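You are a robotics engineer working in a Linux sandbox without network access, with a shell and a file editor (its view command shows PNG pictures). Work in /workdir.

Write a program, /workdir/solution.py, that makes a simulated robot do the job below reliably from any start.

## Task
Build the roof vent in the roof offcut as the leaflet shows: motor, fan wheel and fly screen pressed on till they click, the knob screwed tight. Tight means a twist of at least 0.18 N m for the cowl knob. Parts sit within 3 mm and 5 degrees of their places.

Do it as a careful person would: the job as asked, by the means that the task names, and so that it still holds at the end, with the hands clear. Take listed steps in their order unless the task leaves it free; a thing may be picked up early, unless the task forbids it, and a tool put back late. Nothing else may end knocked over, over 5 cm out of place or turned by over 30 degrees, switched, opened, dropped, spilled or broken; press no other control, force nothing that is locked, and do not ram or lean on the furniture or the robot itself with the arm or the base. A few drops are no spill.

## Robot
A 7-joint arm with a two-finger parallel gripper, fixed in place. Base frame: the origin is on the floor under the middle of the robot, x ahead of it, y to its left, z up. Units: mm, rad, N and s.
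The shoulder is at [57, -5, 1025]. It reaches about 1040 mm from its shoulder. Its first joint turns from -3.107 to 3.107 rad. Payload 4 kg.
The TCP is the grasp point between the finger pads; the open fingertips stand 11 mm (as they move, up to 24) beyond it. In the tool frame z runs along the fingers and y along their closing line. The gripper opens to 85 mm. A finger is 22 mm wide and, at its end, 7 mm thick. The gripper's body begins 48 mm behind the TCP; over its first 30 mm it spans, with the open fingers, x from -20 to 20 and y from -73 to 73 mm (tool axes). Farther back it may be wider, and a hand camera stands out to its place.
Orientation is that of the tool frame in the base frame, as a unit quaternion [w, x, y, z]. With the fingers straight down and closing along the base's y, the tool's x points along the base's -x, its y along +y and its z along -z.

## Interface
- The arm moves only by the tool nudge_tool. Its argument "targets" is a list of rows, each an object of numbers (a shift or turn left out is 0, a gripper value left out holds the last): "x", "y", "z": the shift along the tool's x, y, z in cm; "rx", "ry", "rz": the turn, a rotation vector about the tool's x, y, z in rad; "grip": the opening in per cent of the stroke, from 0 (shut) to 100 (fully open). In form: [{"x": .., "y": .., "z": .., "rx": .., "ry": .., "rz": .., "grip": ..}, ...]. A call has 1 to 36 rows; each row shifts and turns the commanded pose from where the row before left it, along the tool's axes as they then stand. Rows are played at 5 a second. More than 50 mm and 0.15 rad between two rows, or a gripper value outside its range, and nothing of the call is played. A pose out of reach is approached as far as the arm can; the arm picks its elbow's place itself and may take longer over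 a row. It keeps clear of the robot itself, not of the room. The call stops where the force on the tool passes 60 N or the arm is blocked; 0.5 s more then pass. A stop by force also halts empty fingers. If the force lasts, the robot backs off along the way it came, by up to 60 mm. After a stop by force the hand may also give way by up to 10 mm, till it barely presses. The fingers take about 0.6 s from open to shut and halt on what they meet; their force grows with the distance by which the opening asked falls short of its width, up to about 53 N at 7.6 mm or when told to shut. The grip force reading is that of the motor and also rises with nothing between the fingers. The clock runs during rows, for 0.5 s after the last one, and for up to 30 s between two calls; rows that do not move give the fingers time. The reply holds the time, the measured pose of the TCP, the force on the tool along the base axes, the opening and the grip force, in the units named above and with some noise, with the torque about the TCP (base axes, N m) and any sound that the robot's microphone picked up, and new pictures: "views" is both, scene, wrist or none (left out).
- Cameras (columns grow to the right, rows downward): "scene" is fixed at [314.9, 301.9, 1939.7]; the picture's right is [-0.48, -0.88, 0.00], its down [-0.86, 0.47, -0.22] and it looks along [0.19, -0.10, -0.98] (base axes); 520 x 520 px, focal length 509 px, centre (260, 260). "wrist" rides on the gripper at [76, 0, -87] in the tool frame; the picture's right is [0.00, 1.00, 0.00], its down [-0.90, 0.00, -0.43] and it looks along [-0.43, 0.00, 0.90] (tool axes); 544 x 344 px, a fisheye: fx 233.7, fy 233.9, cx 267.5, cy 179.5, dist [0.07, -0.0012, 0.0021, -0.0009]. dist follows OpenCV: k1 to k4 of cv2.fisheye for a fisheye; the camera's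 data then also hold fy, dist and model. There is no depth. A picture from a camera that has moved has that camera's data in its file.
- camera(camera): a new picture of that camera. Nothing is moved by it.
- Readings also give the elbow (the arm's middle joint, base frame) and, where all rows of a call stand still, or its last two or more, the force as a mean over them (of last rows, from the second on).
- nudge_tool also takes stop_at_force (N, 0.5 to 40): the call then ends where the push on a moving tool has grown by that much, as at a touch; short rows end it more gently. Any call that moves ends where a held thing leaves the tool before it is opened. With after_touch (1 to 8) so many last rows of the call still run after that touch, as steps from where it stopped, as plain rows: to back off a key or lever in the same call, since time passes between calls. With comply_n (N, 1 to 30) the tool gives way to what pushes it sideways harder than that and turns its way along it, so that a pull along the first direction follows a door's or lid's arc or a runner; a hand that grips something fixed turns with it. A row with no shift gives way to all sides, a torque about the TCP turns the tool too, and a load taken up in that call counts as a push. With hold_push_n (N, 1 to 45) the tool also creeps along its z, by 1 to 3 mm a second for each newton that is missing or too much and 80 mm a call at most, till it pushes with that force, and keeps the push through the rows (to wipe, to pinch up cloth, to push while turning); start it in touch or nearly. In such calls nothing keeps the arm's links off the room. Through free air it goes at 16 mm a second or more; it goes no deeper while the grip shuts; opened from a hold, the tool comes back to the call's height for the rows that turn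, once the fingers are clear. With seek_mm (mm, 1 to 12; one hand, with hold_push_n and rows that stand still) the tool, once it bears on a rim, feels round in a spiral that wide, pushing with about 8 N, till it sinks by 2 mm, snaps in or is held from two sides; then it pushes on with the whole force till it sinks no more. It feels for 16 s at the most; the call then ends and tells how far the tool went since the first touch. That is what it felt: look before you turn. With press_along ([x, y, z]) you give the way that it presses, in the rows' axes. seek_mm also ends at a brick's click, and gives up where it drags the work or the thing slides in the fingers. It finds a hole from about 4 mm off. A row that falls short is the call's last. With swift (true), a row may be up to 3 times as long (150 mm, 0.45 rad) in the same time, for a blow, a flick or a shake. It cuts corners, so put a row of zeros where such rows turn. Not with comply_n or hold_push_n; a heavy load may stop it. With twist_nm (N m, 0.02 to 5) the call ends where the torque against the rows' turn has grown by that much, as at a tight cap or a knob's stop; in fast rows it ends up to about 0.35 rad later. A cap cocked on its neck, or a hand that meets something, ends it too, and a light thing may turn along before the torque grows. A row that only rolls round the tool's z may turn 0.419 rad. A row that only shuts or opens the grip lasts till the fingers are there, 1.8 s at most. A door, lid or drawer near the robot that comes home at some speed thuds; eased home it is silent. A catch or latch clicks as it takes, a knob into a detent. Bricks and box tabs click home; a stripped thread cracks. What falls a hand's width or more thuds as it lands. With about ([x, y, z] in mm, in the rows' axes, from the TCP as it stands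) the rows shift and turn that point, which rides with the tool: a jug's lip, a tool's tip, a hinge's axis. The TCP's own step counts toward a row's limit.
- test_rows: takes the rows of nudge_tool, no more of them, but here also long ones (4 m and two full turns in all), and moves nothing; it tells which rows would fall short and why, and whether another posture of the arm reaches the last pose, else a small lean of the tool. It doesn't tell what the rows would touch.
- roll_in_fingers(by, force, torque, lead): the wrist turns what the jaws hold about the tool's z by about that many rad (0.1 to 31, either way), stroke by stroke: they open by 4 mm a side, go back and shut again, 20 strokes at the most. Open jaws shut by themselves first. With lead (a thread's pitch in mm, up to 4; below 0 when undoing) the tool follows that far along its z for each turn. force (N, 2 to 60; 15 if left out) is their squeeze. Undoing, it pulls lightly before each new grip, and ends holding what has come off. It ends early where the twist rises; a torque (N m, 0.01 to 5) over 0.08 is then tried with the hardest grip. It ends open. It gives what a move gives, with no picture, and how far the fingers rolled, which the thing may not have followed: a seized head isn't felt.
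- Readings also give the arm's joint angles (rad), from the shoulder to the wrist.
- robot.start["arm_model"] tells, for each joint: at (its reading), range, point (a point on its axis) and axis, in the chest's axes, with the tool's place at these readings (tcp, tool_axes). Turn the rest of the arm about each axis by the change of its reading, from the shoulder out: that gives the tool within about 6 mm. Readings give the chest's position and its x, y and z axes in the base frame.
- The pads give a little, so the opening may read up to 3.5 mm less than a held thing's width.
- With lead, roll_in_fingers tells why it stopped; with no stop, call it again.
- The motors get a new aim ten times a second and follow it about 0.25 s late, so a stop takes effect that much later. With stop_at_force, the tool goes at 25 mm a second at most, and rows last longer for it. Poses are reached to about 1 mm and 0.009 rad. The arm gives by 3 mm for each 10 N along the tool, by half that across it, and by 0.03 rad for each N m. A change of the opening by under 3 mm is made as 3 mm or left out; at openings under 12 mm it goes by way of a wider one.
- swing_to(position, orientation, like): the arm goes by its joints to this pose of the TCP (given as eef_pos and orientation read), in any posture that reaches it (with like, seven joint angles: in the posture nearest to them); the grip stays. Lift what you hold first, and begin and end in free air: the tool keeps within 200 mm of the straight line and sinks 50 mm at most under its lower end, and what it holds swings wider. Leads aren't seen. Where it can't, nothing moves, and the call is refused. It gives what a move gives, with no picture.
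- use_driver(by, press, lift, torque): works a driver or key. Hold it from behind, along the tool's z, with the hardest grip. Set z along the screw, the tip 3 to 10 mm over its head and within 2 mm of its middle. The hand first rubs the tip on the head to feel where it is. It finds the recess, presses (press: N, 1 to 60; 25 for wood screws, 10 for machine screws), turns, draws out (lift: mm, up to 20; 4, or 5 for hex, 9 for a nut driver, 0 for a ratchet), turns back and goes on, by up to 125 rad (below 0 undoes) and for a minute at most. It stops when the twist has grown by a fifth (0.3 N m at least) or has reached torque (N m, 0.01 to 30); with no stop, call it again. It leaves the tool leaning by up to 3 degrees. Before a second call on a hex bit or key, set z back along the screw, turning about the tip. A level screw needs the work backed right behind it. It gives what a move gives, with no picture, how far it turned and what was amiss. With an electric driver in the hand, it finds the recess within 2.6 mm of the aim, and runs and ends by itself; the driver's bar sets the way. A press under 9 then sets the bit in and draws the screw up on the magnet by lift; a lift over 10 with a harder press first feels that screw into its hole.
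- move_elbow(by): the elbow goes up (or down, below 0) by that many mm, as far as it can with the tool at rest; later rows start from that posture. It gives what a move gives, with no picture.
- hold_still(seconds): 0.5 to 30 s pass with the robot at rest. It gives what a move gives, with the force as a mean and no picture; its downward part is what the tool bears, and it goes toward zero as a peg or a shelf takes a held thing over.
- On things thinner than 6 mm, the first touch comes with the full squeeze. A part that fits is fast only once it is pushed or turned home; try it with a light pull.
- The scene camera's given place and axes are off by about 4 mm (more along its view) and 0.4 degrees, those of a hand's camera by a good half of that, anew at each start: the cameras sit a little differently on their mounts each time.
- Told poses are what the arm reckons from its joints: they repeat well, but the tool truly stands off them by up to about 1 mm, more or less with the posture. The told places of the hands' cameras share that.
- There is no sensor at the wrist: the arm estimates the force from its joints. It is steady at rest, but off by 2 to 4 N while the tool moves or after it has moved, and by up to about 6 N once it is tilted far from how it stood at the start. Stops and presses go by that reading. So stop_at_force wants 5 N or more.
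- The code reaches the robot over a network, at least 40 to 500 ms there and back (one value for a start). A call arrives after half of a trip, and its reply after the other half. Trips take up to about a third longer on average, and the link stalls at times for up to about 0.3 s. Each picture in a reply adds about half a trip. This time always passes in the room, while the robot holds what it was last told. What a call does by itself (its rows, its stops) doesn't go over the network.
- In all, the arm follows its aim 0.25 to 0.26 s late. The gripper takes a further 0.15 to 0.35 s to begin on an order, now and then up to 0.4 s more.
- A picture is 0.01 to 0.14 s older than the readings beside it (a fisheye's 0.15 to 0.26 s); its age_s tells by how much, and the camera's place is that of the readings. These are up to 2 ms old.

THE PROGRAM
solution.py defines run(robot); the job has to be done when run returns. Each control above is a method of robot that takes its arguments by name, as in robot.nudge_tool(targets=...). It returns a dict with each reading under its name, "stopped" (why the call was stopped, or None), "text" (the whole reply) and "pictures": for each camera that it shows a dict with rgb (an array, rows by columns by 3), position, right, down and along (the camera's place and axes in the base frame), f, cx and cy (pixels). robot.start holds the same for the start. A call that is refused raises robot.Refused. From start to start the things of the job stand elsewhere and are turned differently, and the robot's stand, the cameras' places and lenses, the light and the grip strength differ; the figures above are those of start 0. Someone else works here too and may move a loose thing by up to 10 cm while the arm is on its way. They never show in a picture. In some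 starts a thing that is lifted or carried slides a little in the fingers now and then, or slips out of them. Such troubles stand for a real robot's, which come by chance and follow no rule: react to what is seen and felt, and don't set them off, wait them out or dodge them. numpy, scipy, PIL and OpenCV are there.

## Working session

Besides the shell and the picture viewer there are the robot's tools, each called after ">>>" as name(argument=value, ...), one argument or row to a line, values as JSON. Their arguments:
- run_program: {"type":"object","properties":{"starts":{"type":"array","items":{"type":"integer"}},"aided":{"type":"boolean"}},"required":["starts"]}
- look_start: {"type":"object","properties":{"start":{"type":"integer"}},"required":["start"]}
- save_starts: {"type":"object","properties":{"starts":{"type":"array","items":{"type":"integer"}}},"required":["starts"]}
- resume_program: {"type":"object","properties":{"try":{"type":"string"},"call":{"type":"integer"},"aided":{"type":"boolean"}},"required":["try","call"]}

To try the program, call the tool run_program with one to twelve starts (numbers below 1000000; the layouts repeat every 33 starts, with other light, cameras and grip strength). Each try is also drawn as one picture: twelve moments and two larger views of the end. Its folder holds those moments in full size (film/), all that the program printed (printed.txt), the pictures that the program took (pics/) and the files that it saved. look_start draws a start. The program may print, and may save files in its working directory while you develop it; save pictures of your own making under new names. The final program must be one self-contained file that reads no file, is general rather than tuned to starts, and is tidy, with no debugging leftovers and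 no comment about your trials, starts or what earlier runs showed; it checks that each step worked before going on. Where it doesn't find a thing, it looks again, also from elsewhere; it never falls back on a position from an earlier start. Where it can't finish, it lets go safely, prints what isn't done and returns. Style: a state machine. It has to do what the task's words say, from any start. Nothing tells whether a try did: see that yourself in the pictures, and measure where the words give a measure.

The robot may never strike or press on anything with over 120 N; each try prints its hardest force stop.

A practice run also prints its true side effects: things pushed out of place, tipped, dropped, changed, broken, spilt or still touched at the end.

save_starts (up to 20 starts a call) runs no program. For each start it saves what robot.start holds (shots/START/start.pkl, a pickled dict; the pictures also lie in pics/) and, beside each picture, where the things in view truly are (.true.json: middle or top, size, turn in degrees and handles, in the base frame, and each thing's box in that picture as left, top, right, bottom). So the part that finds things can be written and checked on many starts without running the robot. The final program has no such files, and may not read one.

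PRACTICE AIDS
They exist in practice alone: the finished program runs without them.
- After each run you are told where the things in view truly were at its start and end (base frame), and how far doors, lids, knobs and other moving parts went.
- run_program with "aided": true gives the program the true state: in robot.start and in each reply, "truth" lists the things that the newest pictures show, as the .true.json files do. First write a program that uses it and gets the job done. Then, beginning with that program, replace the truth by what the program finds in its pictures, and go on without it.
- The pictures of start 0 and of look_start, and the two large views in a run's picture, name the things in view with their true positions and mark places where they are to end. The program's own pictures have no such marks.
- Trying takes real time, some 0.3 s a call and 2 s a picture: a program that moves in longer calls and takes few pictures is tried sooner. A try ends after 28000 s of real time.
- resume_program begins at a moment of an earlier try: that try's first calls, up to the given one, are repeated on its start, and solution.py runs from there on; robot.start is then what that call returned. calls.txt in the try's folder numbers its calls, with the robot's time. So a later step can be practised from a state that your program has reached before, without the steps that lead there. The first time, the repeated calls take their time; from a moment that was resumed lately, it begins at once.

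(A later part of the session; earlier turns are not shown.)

```bash
cd /workdir; sed -n 15,50p src/c_vision.py; cat src/d_planning.py src/e_arm.py
```

```text
class View:
    """One picture with its camera. `cover` lists the (shape, pose) pairs that may hide things in it."""

    def __init__(self, picture, cover=(), mount=np.eye(4)):
        self.picture, self.cover = picture, list(cover)
        self.told = frame(picture['position'], np.array([picture[key] for key in ('right', 'down', 'along')]).T)
        self.camera = self.told @ mount
        self.image = cv2.GaussianBlur(picture['rgb'].astype(np.float32), (0, 0), 0.6)
        self.height, self.width = self.image.shape[:2]
        self.classes, self.layers = None, {}

    @property
    def eye(self):
        return self.camera[:3, 3]

    def project(self, points, camera=None):
        lens = self.picture
        local = apply(inverse(self.camera if camera is None else camera), points)
        if lens.get('model') != 'fisheye':
            return local[..., :2] / np.maximum(local[..., 2:], 1) * lens['f'] + (lens['cx'] - 0.5, lens['cy'] - 0.5)
        off_axis = np.hypot(local[..., 0], local[..., 1]) + 1e-9
        angle = np.minimum(np.arctan2(off_axis, local[..., 2]), 1.6)
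        scale = angle * np.polyval([*lens['dist'][::-1], 1], angle * angle) / off_axis
        return local[..., :2] * scale[..., None] * (lens['f'], lens['fy']) + (lens['cx'], lens['cy'])

    def in_picture(self, pixels):
        u, v = pixels[..., 0], pixels[..., 1]
        inside = (u > 4) & (v > 4) & (u < self.width - 5) & (v < self.height - 5)
        if self.picture.get('model') == 'fisheye':
            inside &= np.hypot(u - self.picture['cx'], v - self.picture['cy']) < 0.48 * self.width
        return inside

    def shows(self, points, own=()):
        """Which points are in the picture and hidden neither by the cover nor by the things in `own`."""

# ---------------------------------------------------------------- planning

def tool_turn(yaw, lean=0.0):
    """The tool's orientation with the camera toward `yaw` and the fingers leaning that way by `lean`."""
    return turn(Z * yaw) @ turn(-Y * lean) @ DOWN


def twist_and_tilt(pose):
    x, y, z, w = Rotation.from_matrix(pose[:3, :3] @ DOWN).as_quat()
    twist = 2 * math.atan2(z, w)
    return twist, turn_of(turn(-Z * twist) @ pose[:3, :3] @ DOWN)


def grasp_pose(point, yaw, lean, hold):
    """The tool's pose with its pads evenly about the upright line through `point`, over the heights of the hold."""
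    rotation = tool_turn(yaw, lean)
    tips = point + heading(yaw) * (hold.high - hold.low) / 2 * math.tan(lean) + Z * (hold.low + 11 * abs(math.sin(lean)))
    return frame(tips - rotation[:, 2] * fingertip(hold.width), rotation)


def upright_grasps(part, leans):
    """The ways to hold a standing part, as tool poses in its own frame."""
    hold = part.hold
    yaws = np.arange(0, 2 * math.pi, QUARTER if part.shape is SEAL else math.pi / 12)
    return [grasp_pose(heading(yaw + side * QUARTER) * hold.radius, yaw, lean, hold)
            for yaw in yaws for lean in leans for side in ((-1, 1) if hold.radius else (0,))]


def side_grasps(part, leans):
    """The ways to hold a part that lies on its side, the fingers leaning from its head toward its foot."""
    rest, grasps = part.on_side.rest, []
    middle = min(rest[2, 3], -rest[0, 3])
    for lean, flip in itertools.product(leans, (0, math.pi)):
        rotation = tool_turn(math.pi, lean) @ turn(Z * flip)
        beyond = min(10, (middle - 2 - 11 * abs(math.sin(lean))) / math.cos(lean))
        grasps.append(inverse(rest) @ frame(Z * rest[2, 3] - rotation[:, 2] * (fingertip(part.hold.width) - beyond), rotation))
    return grasps


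class Planner:
    """Knows the arm's reach and what stands on the bench, and plans grasps and ways."""

    def __init__(self, start):
        model = start['arm_model']
        chest = frame(start['chest position'], np.array(start['chest axes']).T)
        points = apply(chest, model['point'])
        self.shoulder = np.r_[points[0, :2], points[1, 2]]
        self.upper, self.fore = math.dist(points[1], points[3]), math.dist(points[3], points[5])
        self.hand = math.dist(points[5], apply(chest, model['tcp']))
        self.easy_span = self.upper + self.fore - 22
        self.level = -math.inf  # the bench's height, once it is known
        self.things = {}        # name: (shape, pose)

    def azimuth(self, pose):
        return math.atan2(pose[1, 3] - self.shoulder[1], pose[0, 3] - self.shoulder[0])

    def distance(self, pose):
        return math.dist(pose[:2, 3], self.shoulder[:2])

    def kept_out(self, pose, distance):
        """The pose, moved out from the robot if it is nearer than `distance`."""
        return shifted(pose, heading(self.azimuth(pose)) * max(0, distance - self.distance(pose)))

    def to_wrist(self, pose):
        return pose[:3, 3] - pose[:3, 2] * self.hand - self.shoulder

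    def span(self, pose):
        return np.linalg.norm(self.to_wrist(pose))

    def posture(self, pose):
        """The joint angles for a tool pose with the elbow straight up, and the elbow's height."""
        wrist = self.to_wrist(pose)
        span = np.clip(np.linalg.norm(wrist), 150, self.upper + self.fore - 0.1)
        swivel = math.atan2(wrist[1], wrist[0])
        lift = math.atan2(math.hypot(*wrist[:2]), wrist[2]) \
            - math.acos((self.upper ** 2 + span ** 2 - self.fore ** 2) / (2 * self.upper * span))
        bend = math.acos((span ** 2 - self.upper ** 2 - self.fore ** 2) / (2 * self.upper * self.fore))
        left = turn(-Y * (lift + bend)) @ turn(-Z * swivel) @ pose[:3, :3] @ turn(Z * math.pi)
        roll, flex = -math.atan2(left[1, 2], left[0, 2]), math.acos(np.clip(left[2, 2], -1, 1))
        spin = -math.atan2(left[2, 1], -left[2, 0])
        if abs(roll) > 2.4:
            roll, flex, spin = wrap(roll + math.pi), -flex, wrap(spin + math.pi)
        return np.array([swivel, lift, 0, bend, roll, flex, spin]), self.shoulder[2] + self.upper * math.cos(lift)

    def strain(self, pose):
        """How awkward a tool pose is for the arm; infinite if it is out of reach."""
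        joints, span = self.posture(pose)[0], self.span(pose)
        twist = abs(wrap(twist_and_tilt(pose)[0] - self.azimuth(pose)))
        if span > self.easy_span + 8 or joints[3] > 2.4 or abs(joints[5]) > 1.95 or max(abs(joints[6]), twist) > 2.6:
            return math.inf
        return 0.25 * twist ** 2 + ramp(span, self.easy_span - 45, self.easy_span + 8) + ramp(-abs(joints[5]), -0.45, 0)

    def within_reach(self, pose, span=None):
        """The pose, with the fingers leaning outward just as far as the arm needs to get there."""
        axis = heading(self.azimuth(pose) - QUARTER)
        for lean in np.arange(0, 1.1, 0.01):
            leaning = frame(pose[:3, 3], turn(axis * lean) @ pose[:3, :3])
            excess = self.span(leaning) - (span or self.easy_span)
            if excess <= 0:
                return leaning
        return shifted(leaning, -unit(self.to_wrist(leaning)) * excess)

    def collides(self, points, margin, without=()):
        return any(shape.holds(pose, points, margin).any()
                   for name, (shape, pose) in self.things.items() if name not in without)

    def ground(self, places):
        """The heights of the known things at an array of (x, y) places."""
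        heights = np.full(places.shape[:-1], self.level, np.float32)
        for z in self.level + np.arange(1, 160, 2):
            points = np.dstack([places, np.full(heights.shape, z)])
            for shape, pose in self.things.values():
                heights[shape.holds(pose, points, 1)] = z
        return heights

    def hand_fits(self, tool, opening, margin, without=()):
        """Whether the hand has room here; the fingers may come closer to things than the rest of it."""
        skin = hand_shape(round(opening)).skin
        fingers, rest = apply(tool, skin[skin[:, 2] > -14]), apply(tool, skin[skin[:, 2] <= -14])
        return not (rest[:, 2].min() < self.level + 8 or fingers[:, 2].min() < self.level
                    or self.collides(rest, margin, without) or self.collides(fingers + Z * margin / 3, margin / 3, without))

    def between(self, a, b, step, angle=0.12):
        """Poses from after `a` to `b`; the tool turns the way round that keeps its last joint in range."""
        turns = []
        for pose in (a, b):
            twist, tilt = twist_and_tilt(pose)
            turns.append(np.r_[self.azimuth(pose) + wrap(twist - self.azimuth(pose)), tilt])
        count = max(1, math.ceil(math.dist(a[:3, 3], b[:3, 3]) / step), math.ceil(math.dist(*turns) / angle))
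        return [frame(place, turn(Z * twist) @ turn(tilt) @ DOWN) for place, (twist, *tilt)
                in zip(line(a[:3, 3], b[:3, 3], count + 1)[1:], line(*turns, count + 1)[1:])]

    def route(self, start, goal, skin, without=(), margin=14):
        """A low way for the tool, with the points `skin` fixed to it, that passes over or round things."""
        span = max(self.easy_span, self.span(start), self.span(goal)) + 0.5
        low, best = min(start[2, 3], goal[2, 3]), None
        nearest = min(430, self.distance(start), self.distance(goal))
        direct = [start] + self.between(start, goal, 25)
        inward = -heading(self.azimuth(direct[len(direct) // 2]))
        for bow in (0, 60, 130, 200):
            way = [self.kept_out(shifted(pose, inward * bow * math.sin(share) + Z * (low - pose[2, 3])), nearest)
                   for pose, share in zip(direct, np.linspace(0, math.pi, len(direct)))]
            lifts = np.array([self.lift_needed(pose, skin, without, margin, span) for pose in way], float)
            lifts[[0, -1]] = np.maximum(lifts[[0, -1]], (start[2, 3] - low, goal[2, 3] - low))
            run = np.cumsum([0] + [apart(a, b) + 4 for a, b in zip(way, way[1:])])
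            lifts = (lifts - np.maximum(np.abs(run - run[:, None]) - 32, 0)).max(1)
            cost = lifts.max() + bow / 3
            if best is None or cost < best[0]:
                best = cost, [self.within_reach(shifted(pose, Z * lift), span) for pose, lift in zip(way, lifts)]
            if lifts.max() < abs(start[2, 3] - goal[2, 3]) + 45:
                break
        return best[1] + [goal]

    def lift_needed(self, pose, skin, without, margin, span):
        for lift in range(0, 330, 10):
            points = apply(self.within_reach(shifted(pose, Z * lift), span), skin)
            if points[:, 2].min() > self.level + margin and not self.collides(points, margin, without):
                break
        return lift

    def easiest(self, options, cost, fits):
        """The cheapest option that fits with much room, else with little."""
        costs = [cost(option) for option in options]
        ranked = [options[i] for i in np.argsort(costs) if costs[i] < math.inf]
        return next((option for margin in (14, 5) for option in ranked if fits(option, margin)), None)

    def target_for(self, part, grasp, targets, rise):
        """Of the target poses the one that suits this grasp best, or None."""
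        names = [other.shape.name for other in PARTS[:PARTS.index(part) + 1]] + [OFFCUT.name]

        def fits(target, margin):
            on_offcut = apart(target, self.things[OFFCUT.name][1]) < 20
            return self.hand_fits(target @ grasp, part.hold.opening, margin, names if on_offcut else names[-2:-1])

        return self.easiest(targets, lambda target: self.strain(target @ grasp)
                            + self.strain(shifted(target @ grasp, Z * rise)), fits)

    def transfer(self, part, pose, grasps, targets, rise):
        """A grasp of the part at `pose` and a target to which it can take the part, or None."""
        def cost(grasp):
            tool = pose @ grasp
            return self.strain(tool) + self.strain(shifted(tool, Z * 25)) + 4 * (math.pi - tilt_of(tool))

        def fits(grasp, margin):
            return self.hand_fits(pose @ grasp, part.hold.opening, margin, [part.shape.name]) \
                and self.target_for(part, grasp, targets, rise) is not None

        grasp = self.easiest(grasps, cost, fits)
        return None if grasp is None else (grasp, self.target_for(part, grasp, targets, rise))


# ---------------------------------------------------------------- the arm

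STILL = {'x': 0.0}      # a row that only lets time pass


class Dropped(Exception):
    """The held part has left the fingers."""


class Blocked(Exception):
    """A move did not get where it was sent."""


class Arm:
    """Moves, feels and looks."""

    def __init__(self, robot, planner):
        self.robot, self.planner = robot, planner
        self.mount = np.eye(4)      # where the hand camera truly sits, relative to its told place
        self.held = None            # (shape, its pose in the tool frame)
        self.held_gap = 0.0
        self.clicks = 0
        self.note(robot.start)

    def note(self, reply):
        w, x, y, z = reply['orientation']
        self.pose = frame(reply['eef_pos'], Rotation.from_quat([x, y, z, w]).as_matrix())
        self.gap, self.force = reply['finger_gap'], np.array(reply['force'])
        self.elbow, self.torque = reply['elbow'], reply['wrist_torque'][2]
        self.clicks += sum('snap' in text or 'click' in text
                           for text in reply['text'].splitlines() if text.startswith('heard'))
        if self.held and (self.gap < self.held_gap / 2 or 'left the tool' in (reply['stopped'] or '')):
            raise Dropped
        return reply

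    def play(self, rows, **options):
        """Plays rows in as many calls as they need; gives the reason if they were stopped."""
        for first in range(0, len(rows), 36):
            stopped = self.note(self.robot.nudge_tool(targets=rows[first:first + 36], **options))['stopped']
            if stopped:
                return stopped
        return None

    def rows_through(self, poses, step):
        rows, last = [], self.pose
        for goal in poses:
            for pose in self.planner.between(last, goal, step):
                change = inverse(last) @ pose
                rows.append(dict(zip(('x', 'y', 'z', 'rx', 'ry', 'rz'),
                                     map(float, np.r_[change[:3, 3] / 10, turn_of(change[:3, :3])]))))
                last = pose
        return rows

    def error(self, goal):
        """How far the tool is from a pose: the shift plus the turn at a lever of 60 mm."""
        change = inverse(self.pose) @ goal
        return np.linalg.norm(change[:3, 3]) + 60 * np.linalg.norm(turn_of(change[:3, :3]))

    def go(self, *poses, step=40.0):
        stopped = self.play(self.rows_through(poses, step) + [STILL] * 3)
        if stopped and 'left the tool' in stopped:      # the fingers only brushed something
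            stopped = self.play(self.rows_through(poses[-1:], step) + [STILL] * 3)
        if stopped or self.error(poses[-1]) > 15:
            raise Blocked(stopped or 'the arm fell short')

    def hold(self, shape, pose):
        self.held, self.held_gap = (shape, inverse(self.pose) @ pose), self.gap

    def settle(self, goal, within=0.9):
        for _ in range(2):
            if self.error(goal) < within:
                return
            self.go(goal, step=10)

    def rise(self, by, step=15.0):
        goal = shifted(self.pose, Z * by)
        self.go(self.planner.within_reach(goal, max(self.planner.easy_span + 12, self.planner.span(self.pose))), step=step)

    def travel(self, goal):
        """Goes to a pose in free air, over or round what stands in the way."""
        skin, without = hand_shape(round(self.gap)).skin, ()
        if self.held:
            shape, in_hand = self.held
            skin, without = np.r_[skin, apply(in_hand, shape.skin)], [shape.name]
        self.go(*self.planner.route(self.pose, goal, skin, without), step=36)
        sunk = self.planner.posture(self.pose)[1] - self.elbow[2]
        if sunk > 50:
            self.note(self.robot.move_elbow(by=float(sunk)))

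    def look_from(self, pose):
        """Takes a picture from this pose, or from as far above it as the hand needs."""
        planner = self.planner
        lift = planner.lift_needed(pose, hand_shape(round(self.gap)).skin, (), 10, planner.easy_span + 8)
        self.travel(planner.within_reach(shifted(pose, Z * lift), planner.easy_span + 8))
        return self.look()

    def swing(self, goal):
        """Goes to a pose high in free air by the joints, and ends with the elbow up."""
        x, y, z, w = Rotation.from_matrix(goal[:3, :3]).as_quat().tolist()
        self.note(self.robot.swing_to(position=goal[:3, 3].tolist(), orientation=[w, x, y, z],
                                      like=self.planner.posture(goal)[0].tolist()))

    def feel(self, goal, force=6.0, step=2.0):
        """Moves slowly toward a pose; tells whether it met something on the way."""
        return bool(self.play(self.rows_through([goal], step), stop_at_force=force))

    def touch_height(self, depth):
        """The height of what the shut fingertips meet within that depth below them; -inf if there is nothing."""
        if not self.feel(shifted(self.pose, -Z * depth)):
            return -math.inf
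        self.play(self.rows_through([shifted(self.pose, -Z * 3)], 10))
        height = self.pose[2, 3] - fingertip(0)
        self.play(self.rows_through([shifted(self.pose, Z * 5)], 10))
        return height

    def twist(self):
        """How far the hand is turned to the left from facing away from the robot."""
        return wrap(twist_and_tilt(self.pose)[0] - self.planner.azimuth(self.pose))

    def roll_to(self, twist, step, sink=0.0, **options):
        """Turns the tool about its own axis, sinking by `sink` on the way; tells whether it was stopped."""
        angle = self.twist() - twist
        count = max(1, math.ceil(abs(angle) / step))
        return bool(self.play([{'rz': angle / count, 'z': sink / 10 / count}] * count, **options))

    def grip(self, opening):
        self.held = None
        self.play([{'grip': float(np.clip(opening / 0.85, 0, 100))}])

    def look(self, camera='wrist'):
        picture = self.robot.camera(camera=camera)['pictures'][camera]
        if camera == 'scene':
            return View(picture)
        return View(picture, [(hand_shape(round(self.gap)), self.pose)], self.mount)

    def seek(self):
        """Feels round for the hole under a part that bears on its rim, then eases the push."""
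        down = (-self.pose[2, :3]).tolist()
        self.play([STILL] * 5, hold_push_n=10, seek_mm=4, press_along=down)
        self.play([STILL] * 5, hold_push_n=2, press_along=down)

    def push_till_click(self, limit=52.0):
        """Pushes straight down, harder and harder, till it clicks; then lets up the way it came."""
        clicks, start, bias, sent = self.clicks, self.pose[:3, 3], self.force, np.zeros(3)
        for _ in range(30):
            push = self.force - bias
            if self.clicks > clicks or push[2] > limit or start[2] - self.pose[2, 3] > 9:
                break
            # The arm creeps sideways under load; that is steered against.
            step = np.clip(0.3 * push - 0.5 * (self.pose[:3, 3] - start), -2, 2) * (1, 1, 0) - 3 * Z
            sent += step
            if self.play(self.rows_through([shifted(self.pose, step)], 10)):
                return
        self.play(self.rows_through([shifted(self.pose, -sent)], 6))
```

```bash
cd /workdir; sed -n 1,330p src/f_job.py
```

```text
# ---------------------------------------------------------------- the job

State = enum.Enum('State', 'UNWIND SURVEY CALIBRATE NEXT_PART SEARCH LOCATE APPROACH REACH GRASP CARRY ALIGN SET_DOWN '
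                           'PRESS SCREW TIGHTEN INSPECT PUT_ASIDE SLIPPED RECOVER FINISH GIVE_UP DONE')
TRIES_PER_PART = 16
KNOB_TORQUE = 0.32              # N m; the task asks for at least 0.18, and the reading is coarse
KNOB_TURN = 6 * 2 * math.pi     # from the thread's start to the cowl
STROKE = 5.2


class Job:
    """The state machine. Each state is the method of its name, and gives the next state."""

    def __init__(self, robot):
        self.robot = robot
        self.planner = Planner(robot.start)
        self.arm = Arm(robot, self.planner)
        self.things = self.planner.things
        self.todo, self.part = list(PARTS), None
        self.tries, self.trouble = 0, 'no progress'
        self.spots = []             # places on the bench where a part can be put down in between
        self.centre = np.eye(4)     # the vent's axis in the offcut's frame
        self.decoys = []            # where something else was taken for the part
        self.lost_at = None         # where the part is to be looked for after a mishap
        self.grasp_plan = self.target = None
        self.clicks_before, self.presses, self.turned, self.tight = 0, 0, 0.0, False

    def run(self):
        state = State.UNWIND
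        while state is not State.DONE:
            try:
                state = getattr(self, state.name.lower())()
            except Dropped:
                state = self.again(State.SLIPPED, 'it slipped out of the fingers')
            except (Blocked, self.robot.Refused) as error:
                state = State.DONE if state is State.GIVE_UP else self.again(State.RECOVER, str(error))
        names = ', '.join(part.shape.name for part in self.todo)
        print(f'Not done ({self.trouble}): {names}.' if self.todo else 'The vent is built.')

    def again(self, state, trouble):
        """Counts a setback, and goes on with `state` while there are tries left."""
        self.tries, self.trouble = self.tries + 1, trouble
        print(f'{self.part.shape.name if self.part else "setting up"}: {trouble}')
        return state if self.tries < TRIES_PER_PART else State.GIVE_UP

    # -- where things are

    @property
    def offcut(self):
        return self.things[OFFCUT.name][1]

    def seat(self, height):
        """The pose on the vent's axis at a height over the bench."""
        return self.offcut @ self.centre @ frame(Z * height)

    def put(self, shape, pose):
        self.things[shape.name] = shape, pose

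    def lies(self):
        """The ways in which the part in hand may lie."""
        return [shape for shape in (self.part.shape, self.part.on_side, self.part.flipped) if shape]

    def stack_top(self):
        built = [part for part in PARTS if part not in self.todo]
        return max([OFFCUT_TOP] + [part.home + part.shape.skin[:, 2].max() for part in built])

    def lookout(self, azimuth):
        """A high pose near the robot from which the hand camera sees the bench."""
        return frame(self.planner.shoulder + heading(azimuth) * 550 + Z * 135, tool_turn(azimuth, 0.5))

    def find_offcut(self, view):
        levels = self.planner.shoulder[2] - np.arange(55, 340, 40)
        _, pose = max((colour_peaks(view, OFFCUT, level, 1)[0] for level in levels), key=lambda peak: peak[0])
        pose = sight(view, OFFCUT, pose, 8, 0.1, 30).pose
        found = fit([view], OFFCUT, pose, (10, 10, 30, 0, 0, 0.1))
        if found.support > 0.8 and found.count > 60 and colour_fit(view, OFFCUT, found.pose) > 0.45:
            away = heading(self.planner.azimuth(found.pose)) @ found.pose[:3, 0] > 0
            self.put(OFFCUT, found.pose @ upright(0, 0, 0, 0 if away else math.pi))
            self.planner.level = found.pose[2, 3]

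    def find_leaflet(self, view):
        for _, pose in colour_peaks(view, LEAFLET, self.planner.level):
            found = sight(view, LEAFLET, pose, 16, 0.1, 5)
            if found.support > 0.55 and found.count > 30 and apart(found.pose, self.offcut) < 400:
                self.put(LEAFLET, found.pose)
                return

    def candidates(self, view, shape):
        """The likely places of a loose part in a picture, as (score, shape, pose)."""
        found = []
        for score, pose in colour_peaks(view, shape, self.planner.level):
            if score > 0.2 and self.planner.distance(pose) < 990:
                seen = sight(view, shape, pose, 6, 0.3 if shape.period < math.pi else None)
                doubt = 0.6 ** sum(apart(decoy, seen.pose) < 20 for decoy in self.decoys)
                found.append((score * (0.4 + 0.6 * seen.support) * doubt, shape, seen.pose))
        return found

    def find_parts(self, views, shapes):
        """Gives each part its best place in the pictures that no likelier thing has taken; tells the scores."""
        found = sorted((entry for view in views for shape in shapes for entry in self.candidates(view, shape)),
                       key=lambda entry: -entry[0])
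        names, scores = {shape.name for shape in shapes}, {}
        for score, shape, pose in found:
            taken = [name for name in self.things if name not in names or name in scores]
            middle = apply(pose @ inverse(shape.rest), Z * 5)
            if shape.name not in scores and not any(
                    math.dist(middle[:2], self.things[name][1][:2, 3]) < 0.8 * self.things[name][0].skin[:, 0].max() + 10
                    for name in taken if name != LEAFLET.name):
                scores[shape.name] = score
                self.put(shape, pose)
        return scores

    def register(self, view, pose):
        """Measures the offcut in a picture with the part at `pose`, so that the arm's small errors drop out."""
        cover = view.cover
        view.cover = cover + [(self.part.shape, pose)] + [self.things[part.shape.name] for part in PARTS if part not in self.todo]
        shifts = np.array(list(itertools.product(np.arange(-3.0, 3.1), repeat=3)))
        found = fit([view], OFFCUT, best_match(view, OFFCUT, [self.offcut], shifts), (1, 1, 1, 0, 0, 0.006), widths=(3, 2, 1.5))
        view.cover, rise = cover, found.pose[2, 3] - self.planner.level
        if found.support > 0.75 and found.count > 15 and abs(rise) < 3:
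            view.camera = shifted(view.camera, -Z * rise)
            self.put(OFFCUT, shifted(found.pose, -Z * rise))

    # -- states

    def unwind(self):
        """Brings the arm into its working posture, high over the bench's edge and with the elbow up."""
        arm, azimuth = self.arm, self.planner.azimuth(self.arm.pose)
        arm.grip(85)
        arm.rise(self.lookout(azimuth)[2, 3] - arm.pose[2, 3], 40)
        for side in (0.0, -0.3, 0.3, -0.6):
            with contextlib.suppress(self.robot.Refused):
                arm.swing(self.lookout(azimuth + side))
                break
        return State.SURVEY

    def survey(self):
        """Finds the offcut, the leaflet and the parts, with the arm in one place after another."""
        scene = View(self.robot.start['pictures']['scene'])
        middle = scene.eye + scene.camera[:3, 2] * (scene.eye[2] - self.planner.shoulder[2] + 150) / -scene.camera[2, 2]
        ahead = self.planner.azimuth(frame(middle))
        first = math.copysign(0.8, self.planner.azimuth(self.arm.pose) - ahead)
        views = [scene]
        for side in (first, 0.0, -first, -1.6 * first, 1.6 * first):
            self.arm.travel(self.lookout(ahead + side))
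            views += [self.arm.look('scene'), self.arm.look()]
            for view in views[-2:] + views[:1]:
                if OFFCUT.name not in self.things:
                    self.find_offcut(view)
                if OFFCUT.name in self.things and LEAFLET.name not in self.things:
                    self.find_leaflet(view)
            if LEAFLET.name in self.things:
                scores = self.find_parts(views, [MOTOR_ON_SIDE if part.shape is MOTOR else part.shape for part in PARTS])
                if sum(score > 0.5 for score in scores.values()) == len(PARTS):
                    break
        if LEAFLET.name not in self.things:
            self.trouble = 'the offcut and the leaflet were not both found'
            return State.GIVE_UP
        return State.CALIBRATE

    def calibrate(self):
        """Measures the offcut and the hand camera's mount from turned views, and the height by a touch."""
        arm, views = self.arm, []
        azimuth = self.planner.azimuth(self.offcut)
        for twist, height in ((-1.7, 170), (-0.5, 110), (0.6, 150), (1.8, 110)):
            arm.travel(self.planner.within_reach(frame(apply(self.offcut, Z * height), tool_turn(azimuth + twist))))
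            views.append(arm.look())
            if len(views) == 1:
                self.put(OFFCUT, sight(views[0], OFFCUT, self.offcut, 20, 0.06, 15).pose)
        mount_spread = (2.5, 2.5, 2.5, 0.005, 0.005, 0.005)
        found = fit(views, OFFCUT, self.offcut, (10, 10, 10, 0, 0, 0.05), None, mount_spread, (7, 5, 4, 3, 2, 1.5))
        if found.support < 0.75:
            del self.things[OFFCUT.name]
            return self.again(State.SURVEY, 'the offcut was not seen well')
        tips = apply(found.pose, (-78, 0, OFFCUT_TOP))
        above = frame(tips + Z * (fingertip(0) + 9), tool_turn(azimuth))
        arm.travel(shifted(above, Z * 15))
        arm.grip(0)
        arm.go(above, step=10)
        views.append(arm.look())
        error = arm.touch_height(18) - tips[2]
        arm.rise(25)
        if abs(error) < 6:
            for view in views:
                view.camera = view.told
            found = fit(views, OFFCUT, shifted(found.pose, Z * error), (10, 10, 0.1, 0, 0, 0.05), None, mount_spread)
        arm.mount = inverse(views[0].told) @ views[0].camera
        for shape, pose in list(self.things.values()):
            self.put(shape, shifted(pose, Z * (found.pose[2, 3] - self.planner.level)))
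        self.put(OFFCUT, found.pose)
        self.planner.level = found.pose[2, 3]
        corners = [self.things[shape.name][1][:2, 3] for shape in (SEAL, BODY, OFFCUT) if shape.name in self.things]
        self.spots = [np.average(corners, 0, weights) for weights in itertools.product((3, 1, 0), repeat=len(corners))
                      if sum(weights)]
        return State.NEXT_PART

    def next_part(self):
        if not self.todo:
            return State.FINISH
        self.part, self.tries, self.decoys, self.clicks_before = self.todo[0], 0, [], self.arm.clicks
        return State.APPROACH if self.part.shape.name in self.things else State.SEARCH

    def search(self):
        """Looks for the part all over the bench, from high up and from several sides."""
        name = self.part.shape.name
        azimuth = self.planner.azimuth(self.things.pop(name)[1] if name in self.things else self.offcut)
        self.arm.grip(85)
        views = []
        for side in (0.0, -0.7, 0.7):
            self.arm.travel(self.lookout(azimuth + side))
            views += [self.arm.look(), self.arm.look('scene')]
            score = self.find_parts(views, self.lies()).get(name, 0)
            if score > 0.5:
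                break
        self.lost_at = self.things[name][1] if score > 0.3 else self.offcut
        return State.LOCATE if score > 0.3 else self.again(State.LOCATE, 'it was not found on the bench')

    def locate(self):
        """Looks from three sides for a part that has fallen or moved, however it lies and whatever it lies on."""
        arm, planner, middle = self.arm, self.planner, self.lost_at[:3, 3]
        height = planner.level + max(140, self.stack_top() + 85 if apart(self.lost_at, self.offcut) < 220 else 0)
        self.things.pop(self.part.shape.name, None)
        arm.grip(85)
        views = [arm.look_from(frame((*middle[:2], height), tool_turn(planner.azimuth(self.lost_at) + twist)))
                 for twist in np.array([1.3, 0, -1.3]) * math.copysign(1, arm.twist())]
        for view in views:
            view.cover += self.things.values()
        score, shape, pose = max(
            ((score, shape, found.pose) for shape in self.lies()
             for score, found in locate(views, shape, resting_places(shape, planner.ground, middle, 115))),
            key=lambda entry: entry[0])
        if score < 0.4:
            self.decoys.append(self.lost_at)
            return self.again(State.SEARCH, 'it does not lie where it was looked for')
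        self.put(shape, self.levelled(shape, pose))
        return self.seated() or State.APPROACH

    def levelled(self, shape, pose):
        """The pose with what a fit cannot tell taken out: a round thing's spin, and a flat thing's slight tilt."""
        if shape is self.part.on_side:
            spun = turned_about(pose, Z, np.arange(-3.14, 3.14, 0.02), pose)
            pose = min(spun, key=lambda pose: tilt_of(pose @ inverse(shape.rest)))
        foot = pose @ inverse(shape.rest)
        for level in self.planner.level + np.array([0, OFFCUT_TOP]):
            if abs(foot[2, 3] - level) < 3 and tilt_of(foot) < 0.02 + 2.5 / shape.radius:
                middle = apply(foot, Z * 8)
                return upright(*middle[:2], level, yaw_of(foot)) @ shape.rest
        return pose

    def free_spots(self, shape, near):
        """The places on the bench with room for a part, the nearest first."""
        radius = max(np.abs(shape.skin[:, :2]).max(), 30)
        outline = np.concatenate([circle(radius * share, 8) for share in (1.0, 0.65, 0.3)])
        return [spot for spot in sorted(self.spots, key=lambda spot: math.dist(spot, near[:2, 3]))
                if math.dist(spot, self.offcut[:2, 3]) > 100
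                and not self.planner.collides(outline + (*spot, self.planner.level), 12, [shape.name])]

    def plan(self, shape, pose):
        """Chooses the grasp and where the part goes with it: to its seat, or first to a free spot."""
        part, planner = self.part, self.planner
        yaws = np.arange(0, 2 * math.pi, math.pi / 8)
        spots = [[upright(*spot, planner.level, yaw) for yaw in yaws] for spot in self.free_spots(shape, pose)]

        def ways():
            if shape is part.shape:
                seats = [self.seat(part.loose) @ upright(0, 0, 0, yaw) for yaw in yaws[::4 if part.hold.radius else 1]]
                yield upright_grasps(part, part.hold.leans), seats, self.hover_height() - part.loose
                for standing in spots:
                    if planner.transfer(part, standing[0], upright_grasps(part, (0.0,)), seats, 25):
                        yield upright_grasps(part, np.arange(0, 1, 0.16)), standing, 25
                return
            if shape is part.flipped:
                for standing, yaw in itertools.product(spots, yaws[::2]):
                    spin = upright(0, 0, 0, yaw)
                    yield [spin @ grasp for grasp in side_grasps(part, (-0.78,))], [
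                        spot @ part.on_side.rest @ inverse(spin) for spot in standing
                        if planner.transfer(part, spot @ part.on_side.rest, side_grasps(part, (0.78,)), standing, 25)], 25
                return
            steep = side_grasps(part, (0.6, 0.78, 0.96))
            for standing in spots:
                yield steep, standing, 25
            for standing in spots:
                yield side_grasps(part, (0.0, 0.25, -0.25, 0.5, -0.5)), [
                    spot @ shape.rest for spot in standing
                    if planner.transfer(part, spot @ shape.rest, steep[2:], standing, 25)], 25

        return next(filter(None, (planner.transfer(part, pose, *way) for way in ways())), None)

    def hover_height(self):
        return self.stack_top() + 10

    def on_offcut(self, pose):
        return OFFCUT.holds(self.offcut, [np.r_[pose[:2, 3], self.planner.level + 20]], 0)[0] or apart(pose, self.offcut) < 80

    def view_pose(self, shape, pose, tool, above):
        """The tool's pose for a look at a part, with the fingertips that far above its top."""
        return shifted(tool, Z * (apply(pose, shape.skin)[:, 2].max() + above + 24 - tool[2, 3]))

    def approach(self):
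        """Goes over the part, finds it exactly and plans how to take it."""
        shape, pose = self.things[self.part.shape.name]
        foot = pose @ inverse(shape.rest)
        self.arm.grip(self.part.hold.opening)
        view = self.arm.look_from(self.view_pose(shape, pose, frame(foot[:3, 3], tool_turn(self.planner.azimuth(pose))), 55))
        view.cover += [thing for name, thing in self.things.items() if name != shape.name]
        found = sight(view, shape, pose, 16, 0.05 if tilt_of(foot) else None)
        if found.support < (0.55 if colour_fit(view, shape, found.pose) > 0.3 else 0.7):
            self.lost_at = pose
            return self.again(State.LOCATE, 'it is not where it was')
        self.put(shape, found.pose)
        if abs(foot[2, 3] - self.planner.level) < 1:
            self.spots.append((found.pose @ inverse(shape.rest))[:2, 3])
        plan = self.plan(shape, found.pose)
        if plan is None:
            self.lost_at = pose
            return self.again(State.LOCATE, 'no grasp has room and is in reach')
        self.grasp_plan, self.target = plan
        return State.REACH

    def still_there(self, view):
        """Updates the part's pose from a close picture; tells whether it is where it was."""
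        shape, pose = self.things[self.part.shape.name]
        view.cover += [thing for name, thing in self.things.items() if name != shape.name]
        found = sight(view, shape, pose, 4, 0.05)
        if found.support < (0.33 if shape.radius < 50 else 0.6) or apart(found.pose, pose) > 4:
            return False
        self.put(shape, found.pose)
        return True
```

```bash
cd /workdir; sed -n 331,600p src/f_job.py; cat dev/wrap.py dev/inject.py
```

```text
    def grasp_tool(self):
        return self.things[self.part.shape.name][1] @ self.grasp_plan

    def reach(self):
        """Takes the open fingers down round the part."""
        arm, (shape, pose) = self.arm, self.things[self.part.shape.name]
        if not self.still_there(arm.look_from(self.view_pose(shape, pose, self.grasp_tool(), 10))):
            return self.again(State.APPROACH, 'it has been moved')
        tool, up = self.grasp_tool(), (pose @ inverse(shape.rest))[:3, 2]
        arm.go(shifted(tool, up * min((arm.pose[2, 3] - 3 - tool[2, 3]) / up[2], 45)), step=10)
        if arm.feel(shifted(tool, up * 1.5), 9, 5) and arm.pose[2, 3] > tool[2, 3] + 4:
            return self.again(State.RECOVER, 'the fingers met something')
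        return State.GRASP if self.still_there(arm.look()) else self.again(State.RECOVER, 'it has been moved')

    def grasp(self):
        """Grips the part and lifts it a little."""
        arm = self.arm
        arm.settle(self.grasp_tool())
        arm.grip(0)
        if abs(arm.gap - self.part.hold.width) > 4:
            return self.again(State.RECOVER, 'the grip missed')
        arm.hold(*self.things[self.part.shape.name])
        self.clicks_before, self.presses, self.turned, self.tight = arm.clicks, 0, 0.0, False
        arm.rise(20, 7)
        return State.CARRY if self.check_hold(arm.look()) else self.again(State.PUT_ASIDE, 'it sits badly in the fingers')

    def check_hold(self, view):
        """Updates the part's pose in the fingers; tells whether it was seen there."""
        shape, in_hand = self.arm.held
        found = sight_in_hand(view, shape, self.arm.pose, self.arm.pose @ in_hand)
        if found.support > 0.45:
            self.arm.held = shape, inverse(self.arm.pose) @ found.pose
        self.put(shape, self.arm.pose @ self.arm.held[1])
        return found.support > 0.45

    def tool_for(self, pose):
        return pose @ inverse(self.arm.held[1])

    def carry_to(self, pose):
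        self.arm.travel(self.planner.within_reach(self.tool_for(pose), self.planner.easy_span + 15))

    def carry(self):
        """Takes the part over its seat, or sets it on the bench as planned."""
        arm, part = self.arm, self.part
        if self.on_offcut(self.target):
            self.carry_to(shifted(self.target, Z * (self.hover_height() - part.loose)))
            return State.ALIGN
        self.carry_to(shifted(self.target, Z * 20))
        if self.check_hold(arm.look()):
            arm.go(shifted(self.tool_for(self.target), Z * 10), step=10)
        arm.feel(shifted(self.tool_for(self.target), -Z * 6))
        shape = part.on_side if tilt_of(self.target) > 1 else part.shape
        self.put(shape, self.levelled(shape, self.target))
        arm.grip(part.hold.opening)
        arm.rise(40)
        return State.APPROACH

    def align(self):
        """Brings the part just over its seat, looking at both till they stay in line."""
        arm, part = self.arm, self.part
        for step in range(4):
            view = arm.look()
            self.register(view, arm.pose @ arm.held[1])
            if not self.check_hold(view):
                return self.again(State.PUT_ASIDE, 'it sits badly in the fingers')
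            yaw = yaw_of(inverse(self.offcut) @ arm.pose @ arm.held[1])
            self.target = self.seat(part.clear) @ upright(0, 0, 0, yaw - wrap(yaw, QUARTER) * bool(part.hold.radius))
            goal = shifted(self.tool_for(self.target), Z * 6)
            if step and arm.error(goal) < 2.5:
                break
            arm.go(shifted(goal, Z * max(3, arm.pose[2, 3] - goal[2, 3])), goal, step=10)
        arm.go(shifted(goal, -Z * 3))
        arm.settle(shifted(goal, -Z * 3))
        return State.SET_DOWN

    def set_down(self):
        """Lowers the part by feel till it bears, and lets go."""
        arm, part = self.arm, self.part
        shape, in_hand = arm.held

        def too_high(*holds):
            return max((arm.pose @ hold)[2, 3] for hold in holds) - self.planner.level - part.loose

        # A slide in the fingers may have been misjudged, so the hold as it was taken counts too.
        holds = in_hand, inverse(self.grasp_plan)
        for force in (6, 9):
            arm.feel(shifted(self.tool_for(self.target), Z * (part.loose - part.clear - 7)), force)
            if too_high(*holds) < 2.5:
                break
        else:
            arm.seek()
        if too_high(in_hand) > 2.5:
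            arm.rise(part.clear + 8 - part.loose - too_high(in_hand), 5)
            return self.again(State.ALIGN if self.tries % 3 < 2 else State.PUT_ASIDE, 'it did not go down onto its seat')
        self.put(shape, arm.pose @ in_hand)
        arm.grip(part.hold.width + 12)
        if shape is KNOB:
            return State.SCREW
        arm.rise(shape.skin[:, 2].max() - part.hold.low + 8)
        return State.INSPECT

    def press(self):
        """Pushes the part home with the fingertips."""
        arm, (opening, height) = self.arm, self.part.press
        bearing = self.seat(self.part.loose + height)[:3, 3]
        clear = self.part.shape.skin[:, 2].max() - height + 12
        above = frame(bearing + Z * (fingertip(opening) + clear), tool_turn(twist_and_tilt(arm.pose)[0]))
        rotation = self.planner.within_reach(above, self.planner.easy_span + 12)[:3, :3]
        lower_edge = -rotation[:, 0] * np.clip(rotation[2, 0] * 150, -11, 11)
        tool = frame(bearing - rotation[:, 2] * fingertip(opening) - lower_edge, rotation)
        arm.grip(opening)
        arm.go(shifted(tool, Z * clear), shifted(tool, Z * 7), step=10)
        arm.settle(shifted(tool, Z * 6), 1.5)
        arm.feel(shifted(tool, -Z * 8))
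        if arm.pose[2, 3] - tool[2, 3] < 4 and arm.clicks == self.clicks_before:
            arm.push_till_click()
            self.presses += 1
        arm.rise(clear)
        return State.INSPECT

    def take_knob(self, twist, opening):
        """Turns the open hand to that twist and grips the knob on its stud."""
        arm, hold = self.arm, self.part.hold
        arm.roll_to(twist, 0.4)
        place = self.seat(self.part.home + 3 + fingertip(hold.width))[:3, 3]
        tool = frame(place, tool_turn(twist_and_tilt(arm.pose)[0]))
        arm.settle(self.planner.within_reach(tool, self.planner.easy_span + 12), 1.3)
        arm.grip(opening)

    def screw(self):
        """Turns the knob down its stud, stroke by stroke and with a light grip, till it bears."""
        arm, width = self.arm, self.part.hold.width
        self.take_knob(STROKE / 2, width - 3)
        if arm.gap < width - 2:
            arm.grip(width + 10)
            arm.rise(30)
            self.lost_at = self.offcut
            return self.again(State.LOCATE, 'it is not on the stud')
        before = arm.twist()
        stopped = arm.roll_to(-STROKE / 2, 0.4 if self.turned < KNOB_TURN - STROKE else 0.2, 2.0, twist_nm=0.3)
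        self.turned += max(before - arm.twist(), 0.5)
        arm.grip(width + 10)
        return State.TIGHTEN if stopped or self.turned > KNOB_TURN else State.SCREW

    def tighten(self):
        """Turns the knob on a little at a time with the full grip; the twist is read as the fingers let go."""
        arm = self.arm
        for attempt in range(7):
            self.take_knob(arm.twist() if attempt else 1.0, 0)
            arm.roll_to(arm.twist() - 0.25, 0.05)
            loaded = arm.torque
            arm.grip(self.part.hold.width + 10)
            self.tight = loaded - arm.torque > KNOB_TORQUE
            if self.tight or (loaded - arm.torque < 0.1 and attempt):
                break
        if not self.tight and self.turned < KNOB_TURN + 2 * STROKE:
            return State.SCREW
        arm.rise(30)
        return State.INSPECT

    def inspect(self):
        """Checks from above that the part sits in its place."""
        arm, part = self.arm, self.part
        shape, pose = self.things[part.shape.name]
        home = self.seat(part.home) @ upright(0, 0, 0, yaw_of(inverse(self.offcut) @ pose))
        arm.grip(60)
        view = arm.look_from(self.view_pose(shape, home, frame(home[:3, 3], tool_turn(self.planner.azimuth(home))), 35))
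        self.register(view, home)
        level = sight(view, shape, home, 4, 0.1 if part.hold.radius else None)
        found = plainest(level, fit([view], shape, level.pose, (3, 3, 2, 0.05, 0.05, 0.05 * bool(shape.period))))
        self.put(shape, found.pose if found.support > 0.45 else home)
        self.lost_at = home
        return (found.support > 0.45 or self.clicked()) and self.seated() or self.again(State.LOCATE, 'it is not in its place')

    def clicked(self):
        return bool(self.part.press) and self.arm.clicks > self.clicks_before

    def seated(self):
        """What is to be done next if the part is on its seat; None if it is not."""
        part = self.part
        shape, pose = self.things[part.shape.name]
        off = inverse(self.seat(part.home)) @ pose
        aside, above = math.hypot(*off[:2, 3]), off[2, 3]
        yaw = abs(wrap(yaw_of(off), QUARTER)) if part.hold.radius else 0
        placed = aside < (1.5 if shape is SEAL else 2.5) and -3 < above < part.loose - part.home + 3 \
            and tilt_of(off) < (0.05 if shape.radius > 45 else 0.15) and yaw < 0.03
        if not (placed or self.clicked()):
            return None
        if shape is KNOB and not (self.tight and above < 3.5):
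            self.turned = 0.0
            return self.again(State.SCREW, 'it is not tight')
        if part.press and not self.clicked() and self.presses < 3:
            return self.again(State.PRESS, 'it has not clicked') if self.presses else State.PRESS
        if shape in (BODY, SCREEN) and placed:
            self.centre = self.centre @ frame(off[:3, 3] * (1, 1, 0))
        self.put(part.shape, self.seat(part.home) @ upright(0, 0, 0, yaw_of(off)))
        self.todo.remove(part)
        return State.NEXT_PART

    def put_aside(self):
        """Sets the held part down on a free spot of the bench, however it hangs in the fingers."""
        arm = self.arm
        shape, in_hand = arm.held
        now = arm.pose @ in_hand
        spot = next(iter(self.free_spots(shape, now)), now[:2, 3])
        down = shifted(now, np.r_[spot - now[:2, 3], self.planner.level - apply(now, shape.skin)[:, 2].min()])
        self.carry_to(shifted(down, Z * 30))
        arm.feel(shifted(arm.pose, -Z * 55), 6, 4)
        self.lost_at = down
        arm.grip(self.part.hold.opening)
        arm.rise(60)
        return State.LOCATE

    def slipped(self):
        """A part that is still caught by its tip is put aside; one that fell is looked for below the hand."""
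        arm = self.arm
        shape, in_hand = arm.held
        self.lost_at = arm.pose @ in_hand
        if arm.gap > 2 and shape in (MOTOR, SCREEN):
            arm.hold(shape, shifted(self.lost_at, -Z * (shape.skin[:, 2].max() - self.part.hold.low - 10)))
            return State.PUT_ASIDE
        arm.grip(self.part.hold.opening)
        arm.rise(60)
        return State.LOCATE

    def recover(self):
        """Frees the hand after a setback."""
        arm = self.arm
        if self.part and not arm.held:
            arm.grip(self.part.hold.opening)
        arm.rise(40)
        if not self.part:
            return State.UNWIND
        if arm.held:
            return State.PUT_ASIDE
        if self.part.shape.name not in self.things:
            return State.SEARCH
        self.lost_at = self.things[self.part.shape.name][1]
        return State.LOCATE

    def finish(self):
        self.arm.grip(85)
        self.arm.travel(self.lookout(self.planner.azimuth(self.offcut)))
        return State.DONE

    def give_up(self):
        """Lets go of what is held, on the bench, and takes the hand clear."""
        if self.arm.held:
            with contextlib.suppress(Dropped, Blocked):
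                self.put_aside()
        self.arm.grip(max(self.arm.gap, 55))
        self.arm.rise(80)
        return State.DONE


def run(robot):
    Job(robot).run()

# ======================================================================== development wrapper
import pickle as _pk, time as _tm, traceback as _tb
np.set_printoptions(precision=2, suppress=True, linewidth=200)
_SKIP = ('t:', 'eef', 'orient', 'force:', 'wrist_t', 'finger_gap', 'gripper_f', 'joint', 'elbow', 'chest')
_G = dict(n=0, truth={}, job=None, state='', calls=0, t=0)
_run = run
import builtins as _bi
_LOG = []
def print(*a):
    s = ' '.join(map(str, a))
    if not _LOG: _LOG.append(open('log.txt', 'a'))
    _LOG[0].write(s + '\n'); _LOG[0].flush()
    if s.startswith(('Not done', 'The vent', 'END', 'Traceback')): _bi.print(s)

def _td(t):
    t = t['things'] if isinstance(t, dict) else t
    return {x['name']: x for x in t or []}

class _Robot:
    def __init__(s, r): s._r = r; s.start = r.start; s.Refused = r.Refused
    def __getattr__(s, name):
        f = getattr(s._r, name)
        def call(**kw):
            _G['calls'] += 1
            try: d = f(**kw)
            except s.Refused as e: print('      REFUSED', name, str(e)[:300]); raise
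            x = [l[:220] for l in d['text'].split('\n') if l and not l.startswith(_SKIP)]
            _G['t'] = d.get('t', _G['t'])
            if name == 'camera':
                _G['n'] += 1; _G['truth'] = _td(d.get('truth')); j = _G['job']
                p = d['pictures'][kw['camera']]; p = dict(p, rgb=None, png=cv2.imencode('.png', p['rgb'])[1])
                _pk.dump(dict(pic=p, pose=j.arm.pose, gap=j.arm.gap, mount=j.arm.mount, truth=_G['truth'], level=j.planner.level, state=_G['state'],
                              part=j.part.shape.name if j.part else None, held=j.arm.held[1] if j.arm.held else None,
                              things={k: v[1] for k, v in j.things.items()}, lost_at=j.lost_at), open(f"v{_G['n']:03d}.pkl", 'wb'))
                print(f"      [{_G['calls']}] picture v{_G['n']:03d} {kw['camera']}")
            else:
                o = {k: v for k, v in kw.items() if k not in ('targets', 'position', 'orientation', 'like', 'press_along')}
                r = kw.get('targets', [])
                print(f"      [{_G['calls']}] t{d['t']:.0f} {name[:5]} {len(r) or ''}{' g%.0f' % (r[0]['grip'] * .85) if r and 'grip' in r[0] else ''} {o or ''} p{d['eef_pos']} F{d['force']}{' T%.2f' % d['wrist_torque'][2] if _G['state'] in ('screw', 'tighten') else ''} gap {d['finger_gap']} q{np.round(d['joint angles'], 1).tolist()}", d['stopped'] or '', x or '')
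            return d
        return call

def _cmp(shape, pose):
    t = _G['truth'].get(shape.name)
    c = apply(pose, Z * shape.skin[:, 2].max() / 2)
    s = f"c{c.round(1)} yaw {math.degrees(yaw_of(pose @ inverse(shape.rest))):.1f} tilt {math.degrees(tilt_of(pose)):.1f}"
    return s + (f" | true {t['centre']} yaw {t.get('yaw')} tilt {t.get('tilt')} err {(c - t['centre']).round(1)}" if t else '')

_fit = fit
def fit(views, shape, *a, **k):
    f = _fit(views, shape, *a, **k)
    if _G['state'] not in ('survey', 'search', 'locate'): print(f"    fit {shape.name} sup {f.support:.2f}/{f.count}", _cmp(shape, f.pose))
    return f

_NAMED = {k: v for k, v in list(globals().items()) if isinstance(v, Shape)}
def _enc(o):
    if isinstance(o, Shape): return ('shape!', next(k for k, v in _NAMED.items() if v is o))
    if isinstance(o, Part): return ('part!', PARTS.index(o))
    if isinstance(o, np.ndarray): return ('array!', o.tolist())
    if isinstance(o, np.generic): return o.item()
    if isinstance(o, dict): return {k: _enc(v) for k, v in o.items()}
    if isinstance(o, (list, tuple, set)): return (tuple if isinstance(o, tuple) else type(o))(_enc(v) for v in o)
    return o
def _dec(o):
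    if isinstance(o, tuple) and len(o) == 2 and isinstance(o[0], str) and o[0].endswith('!'):
        return {'shape!': lambda v: _NAMED[v], 'part!': lambda v: PARTS[v], 'array!': np.array}[o[0]](o[1])
    if isinstance(o, dict): return {k: _dec(v) for k, v in o.items()}
    if isinstance(o, (list, tuple, set)): return type(o)(_dec(v) for v in o)
    return o
def _snap(j, name):
    skip = ('robot', 'planner', 'arm')
    return dict(state=name, calls=_G['calls'], **{tag: _enc({k: v for k, v in vars(o).items() if k not in skip and not (o is j and k == 'things')})
                             for tag, o in (('job', j), ('arm', j.arm), ('planner', j.planner))})
def _resume(robot, snap, start):
    robot.start = dict(robot.start, **start)
    j = Job(robot)
    for tag, o in (('job', j), ('arm', j.arm), ('planner', j.planner)): vars(o).update({k: v for k, v in _dec(snap[tag]).items() if k in vars(o)})
    j.things = j.planner.things; _G['calls'] = snap['calls']
    c = j.arm.clicks; h = j.arm.held; j.arm.held = None; j.arm.note(robot.start); j.arm.clicks = c; j.arm.held = h
    Job.unwind, keep = (lambda self: (setattr(Job, 'unwind', keep), State[snap['state'].upper()])[1]), Job.unwind
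    return j

def _state(name):
    f = getattr(Job, name)
    def g(self):
        _G['job'] = self; _G['state'] = name
        print(f"== {name} {self.part.shape.name if self.part else ''} t{_G['t']:.0f} call {_G['calls']}"); t0 = _tm.process_time()
        _pk.dump(_snap(self, name), open(f"s{_G['calls']:04d}_{name}.pkl", 'wb'))
        r = f(self)
        if name == 'survey':
            for sh, p in self.things.values(): print('    thing', sh.name, _cmp(sh, p))
        if name in ('search', 'locate'):
            th = self.things.get(self.part.shape.name); t = _G['truth'].get(self.part.shape.name)
            print('FOUND', f"v{_G['n']:03d}", r.name, _cmp(*th) if th else f'nothing | true {t and (t["centre"], t["tilt"])}')
        if name == 'calibrate': print('    mount', self.arm.mount[:3, 3], turn_of(self.arm.mount[:3, :3]) * 1000, 'level', self.planner.level)
        if name == 'approach' and r is State.REACH:
            for tag, T in (('pick', self.things[self.part.shape.name][1] @ self.grasp_plan), ('put', self.target @ self.grasp_plan)):
                print(f"    plan {tag} {T[:3, 3].round(0)} lean {math.pi - tilt_of(T):.2f} span {self.planner.span(T):.0f} q{self.planner.posture(T)[0].round(1)}")
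        print(f"    cpu {_tm.process_time() - t0:.1f}")
        return r
    setattr(Job, name, g)
for _s in State:
    if _s is not State.DONE: _state(_s.name.lower())

def run(robot):
    try: _run(_Robot(robot))
    except Exception: print(_tb.format_exc())
    print('END t', _G['t'], 'calls', _G['calls'], 'pictures', _G['n'])

# practice only: lets parts fall on the way
import random as _rnd, os as _os
_R = _rnd.Random(); _DONE = set(); _ARM = {}
_P = {'square seal': .5, 'vent body': .5, 'fan motor': .7, 'fan wheel': .7, 'fly screen': .7, 'vent cowl': .8, 'cowl knob': 1}
_play = Arm.play
def _drop_play(self, rows, **o):
    if self.held and _G['state'] in ('carry', 'align') and not o and len(rows) > 3:
        name = self.held[0].name; job = _G['job']
        if name not in _DONE and job.on_offcut(job.target):
            if name not in _ARM: _ARM[name] = 'none' if _R.random() > _P[name] else 'align' if _R.random() < .15 else 'carry'
            if _ARM[name] == _G['state']:
                _DONE.add(name); n = len(rows) - 3; k = min(n - 1, 30, int(n * _R.uniform(.25, 1)))
                rows = [dict(r) for r in rows[:k + 3]]; rows[max(k - 1, 0)]['grip'] = (self.gap + 5) / .85
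                print(f'INJECT {name} at row {k} of {n}')
                held, self.held = self.held, None
                _play(self, rows); _play(self, [{'grip': 0.0}]); self.held = held
                raise Dropped
    return _play(self, rows, **o)
Arm.play = _drop_play
```

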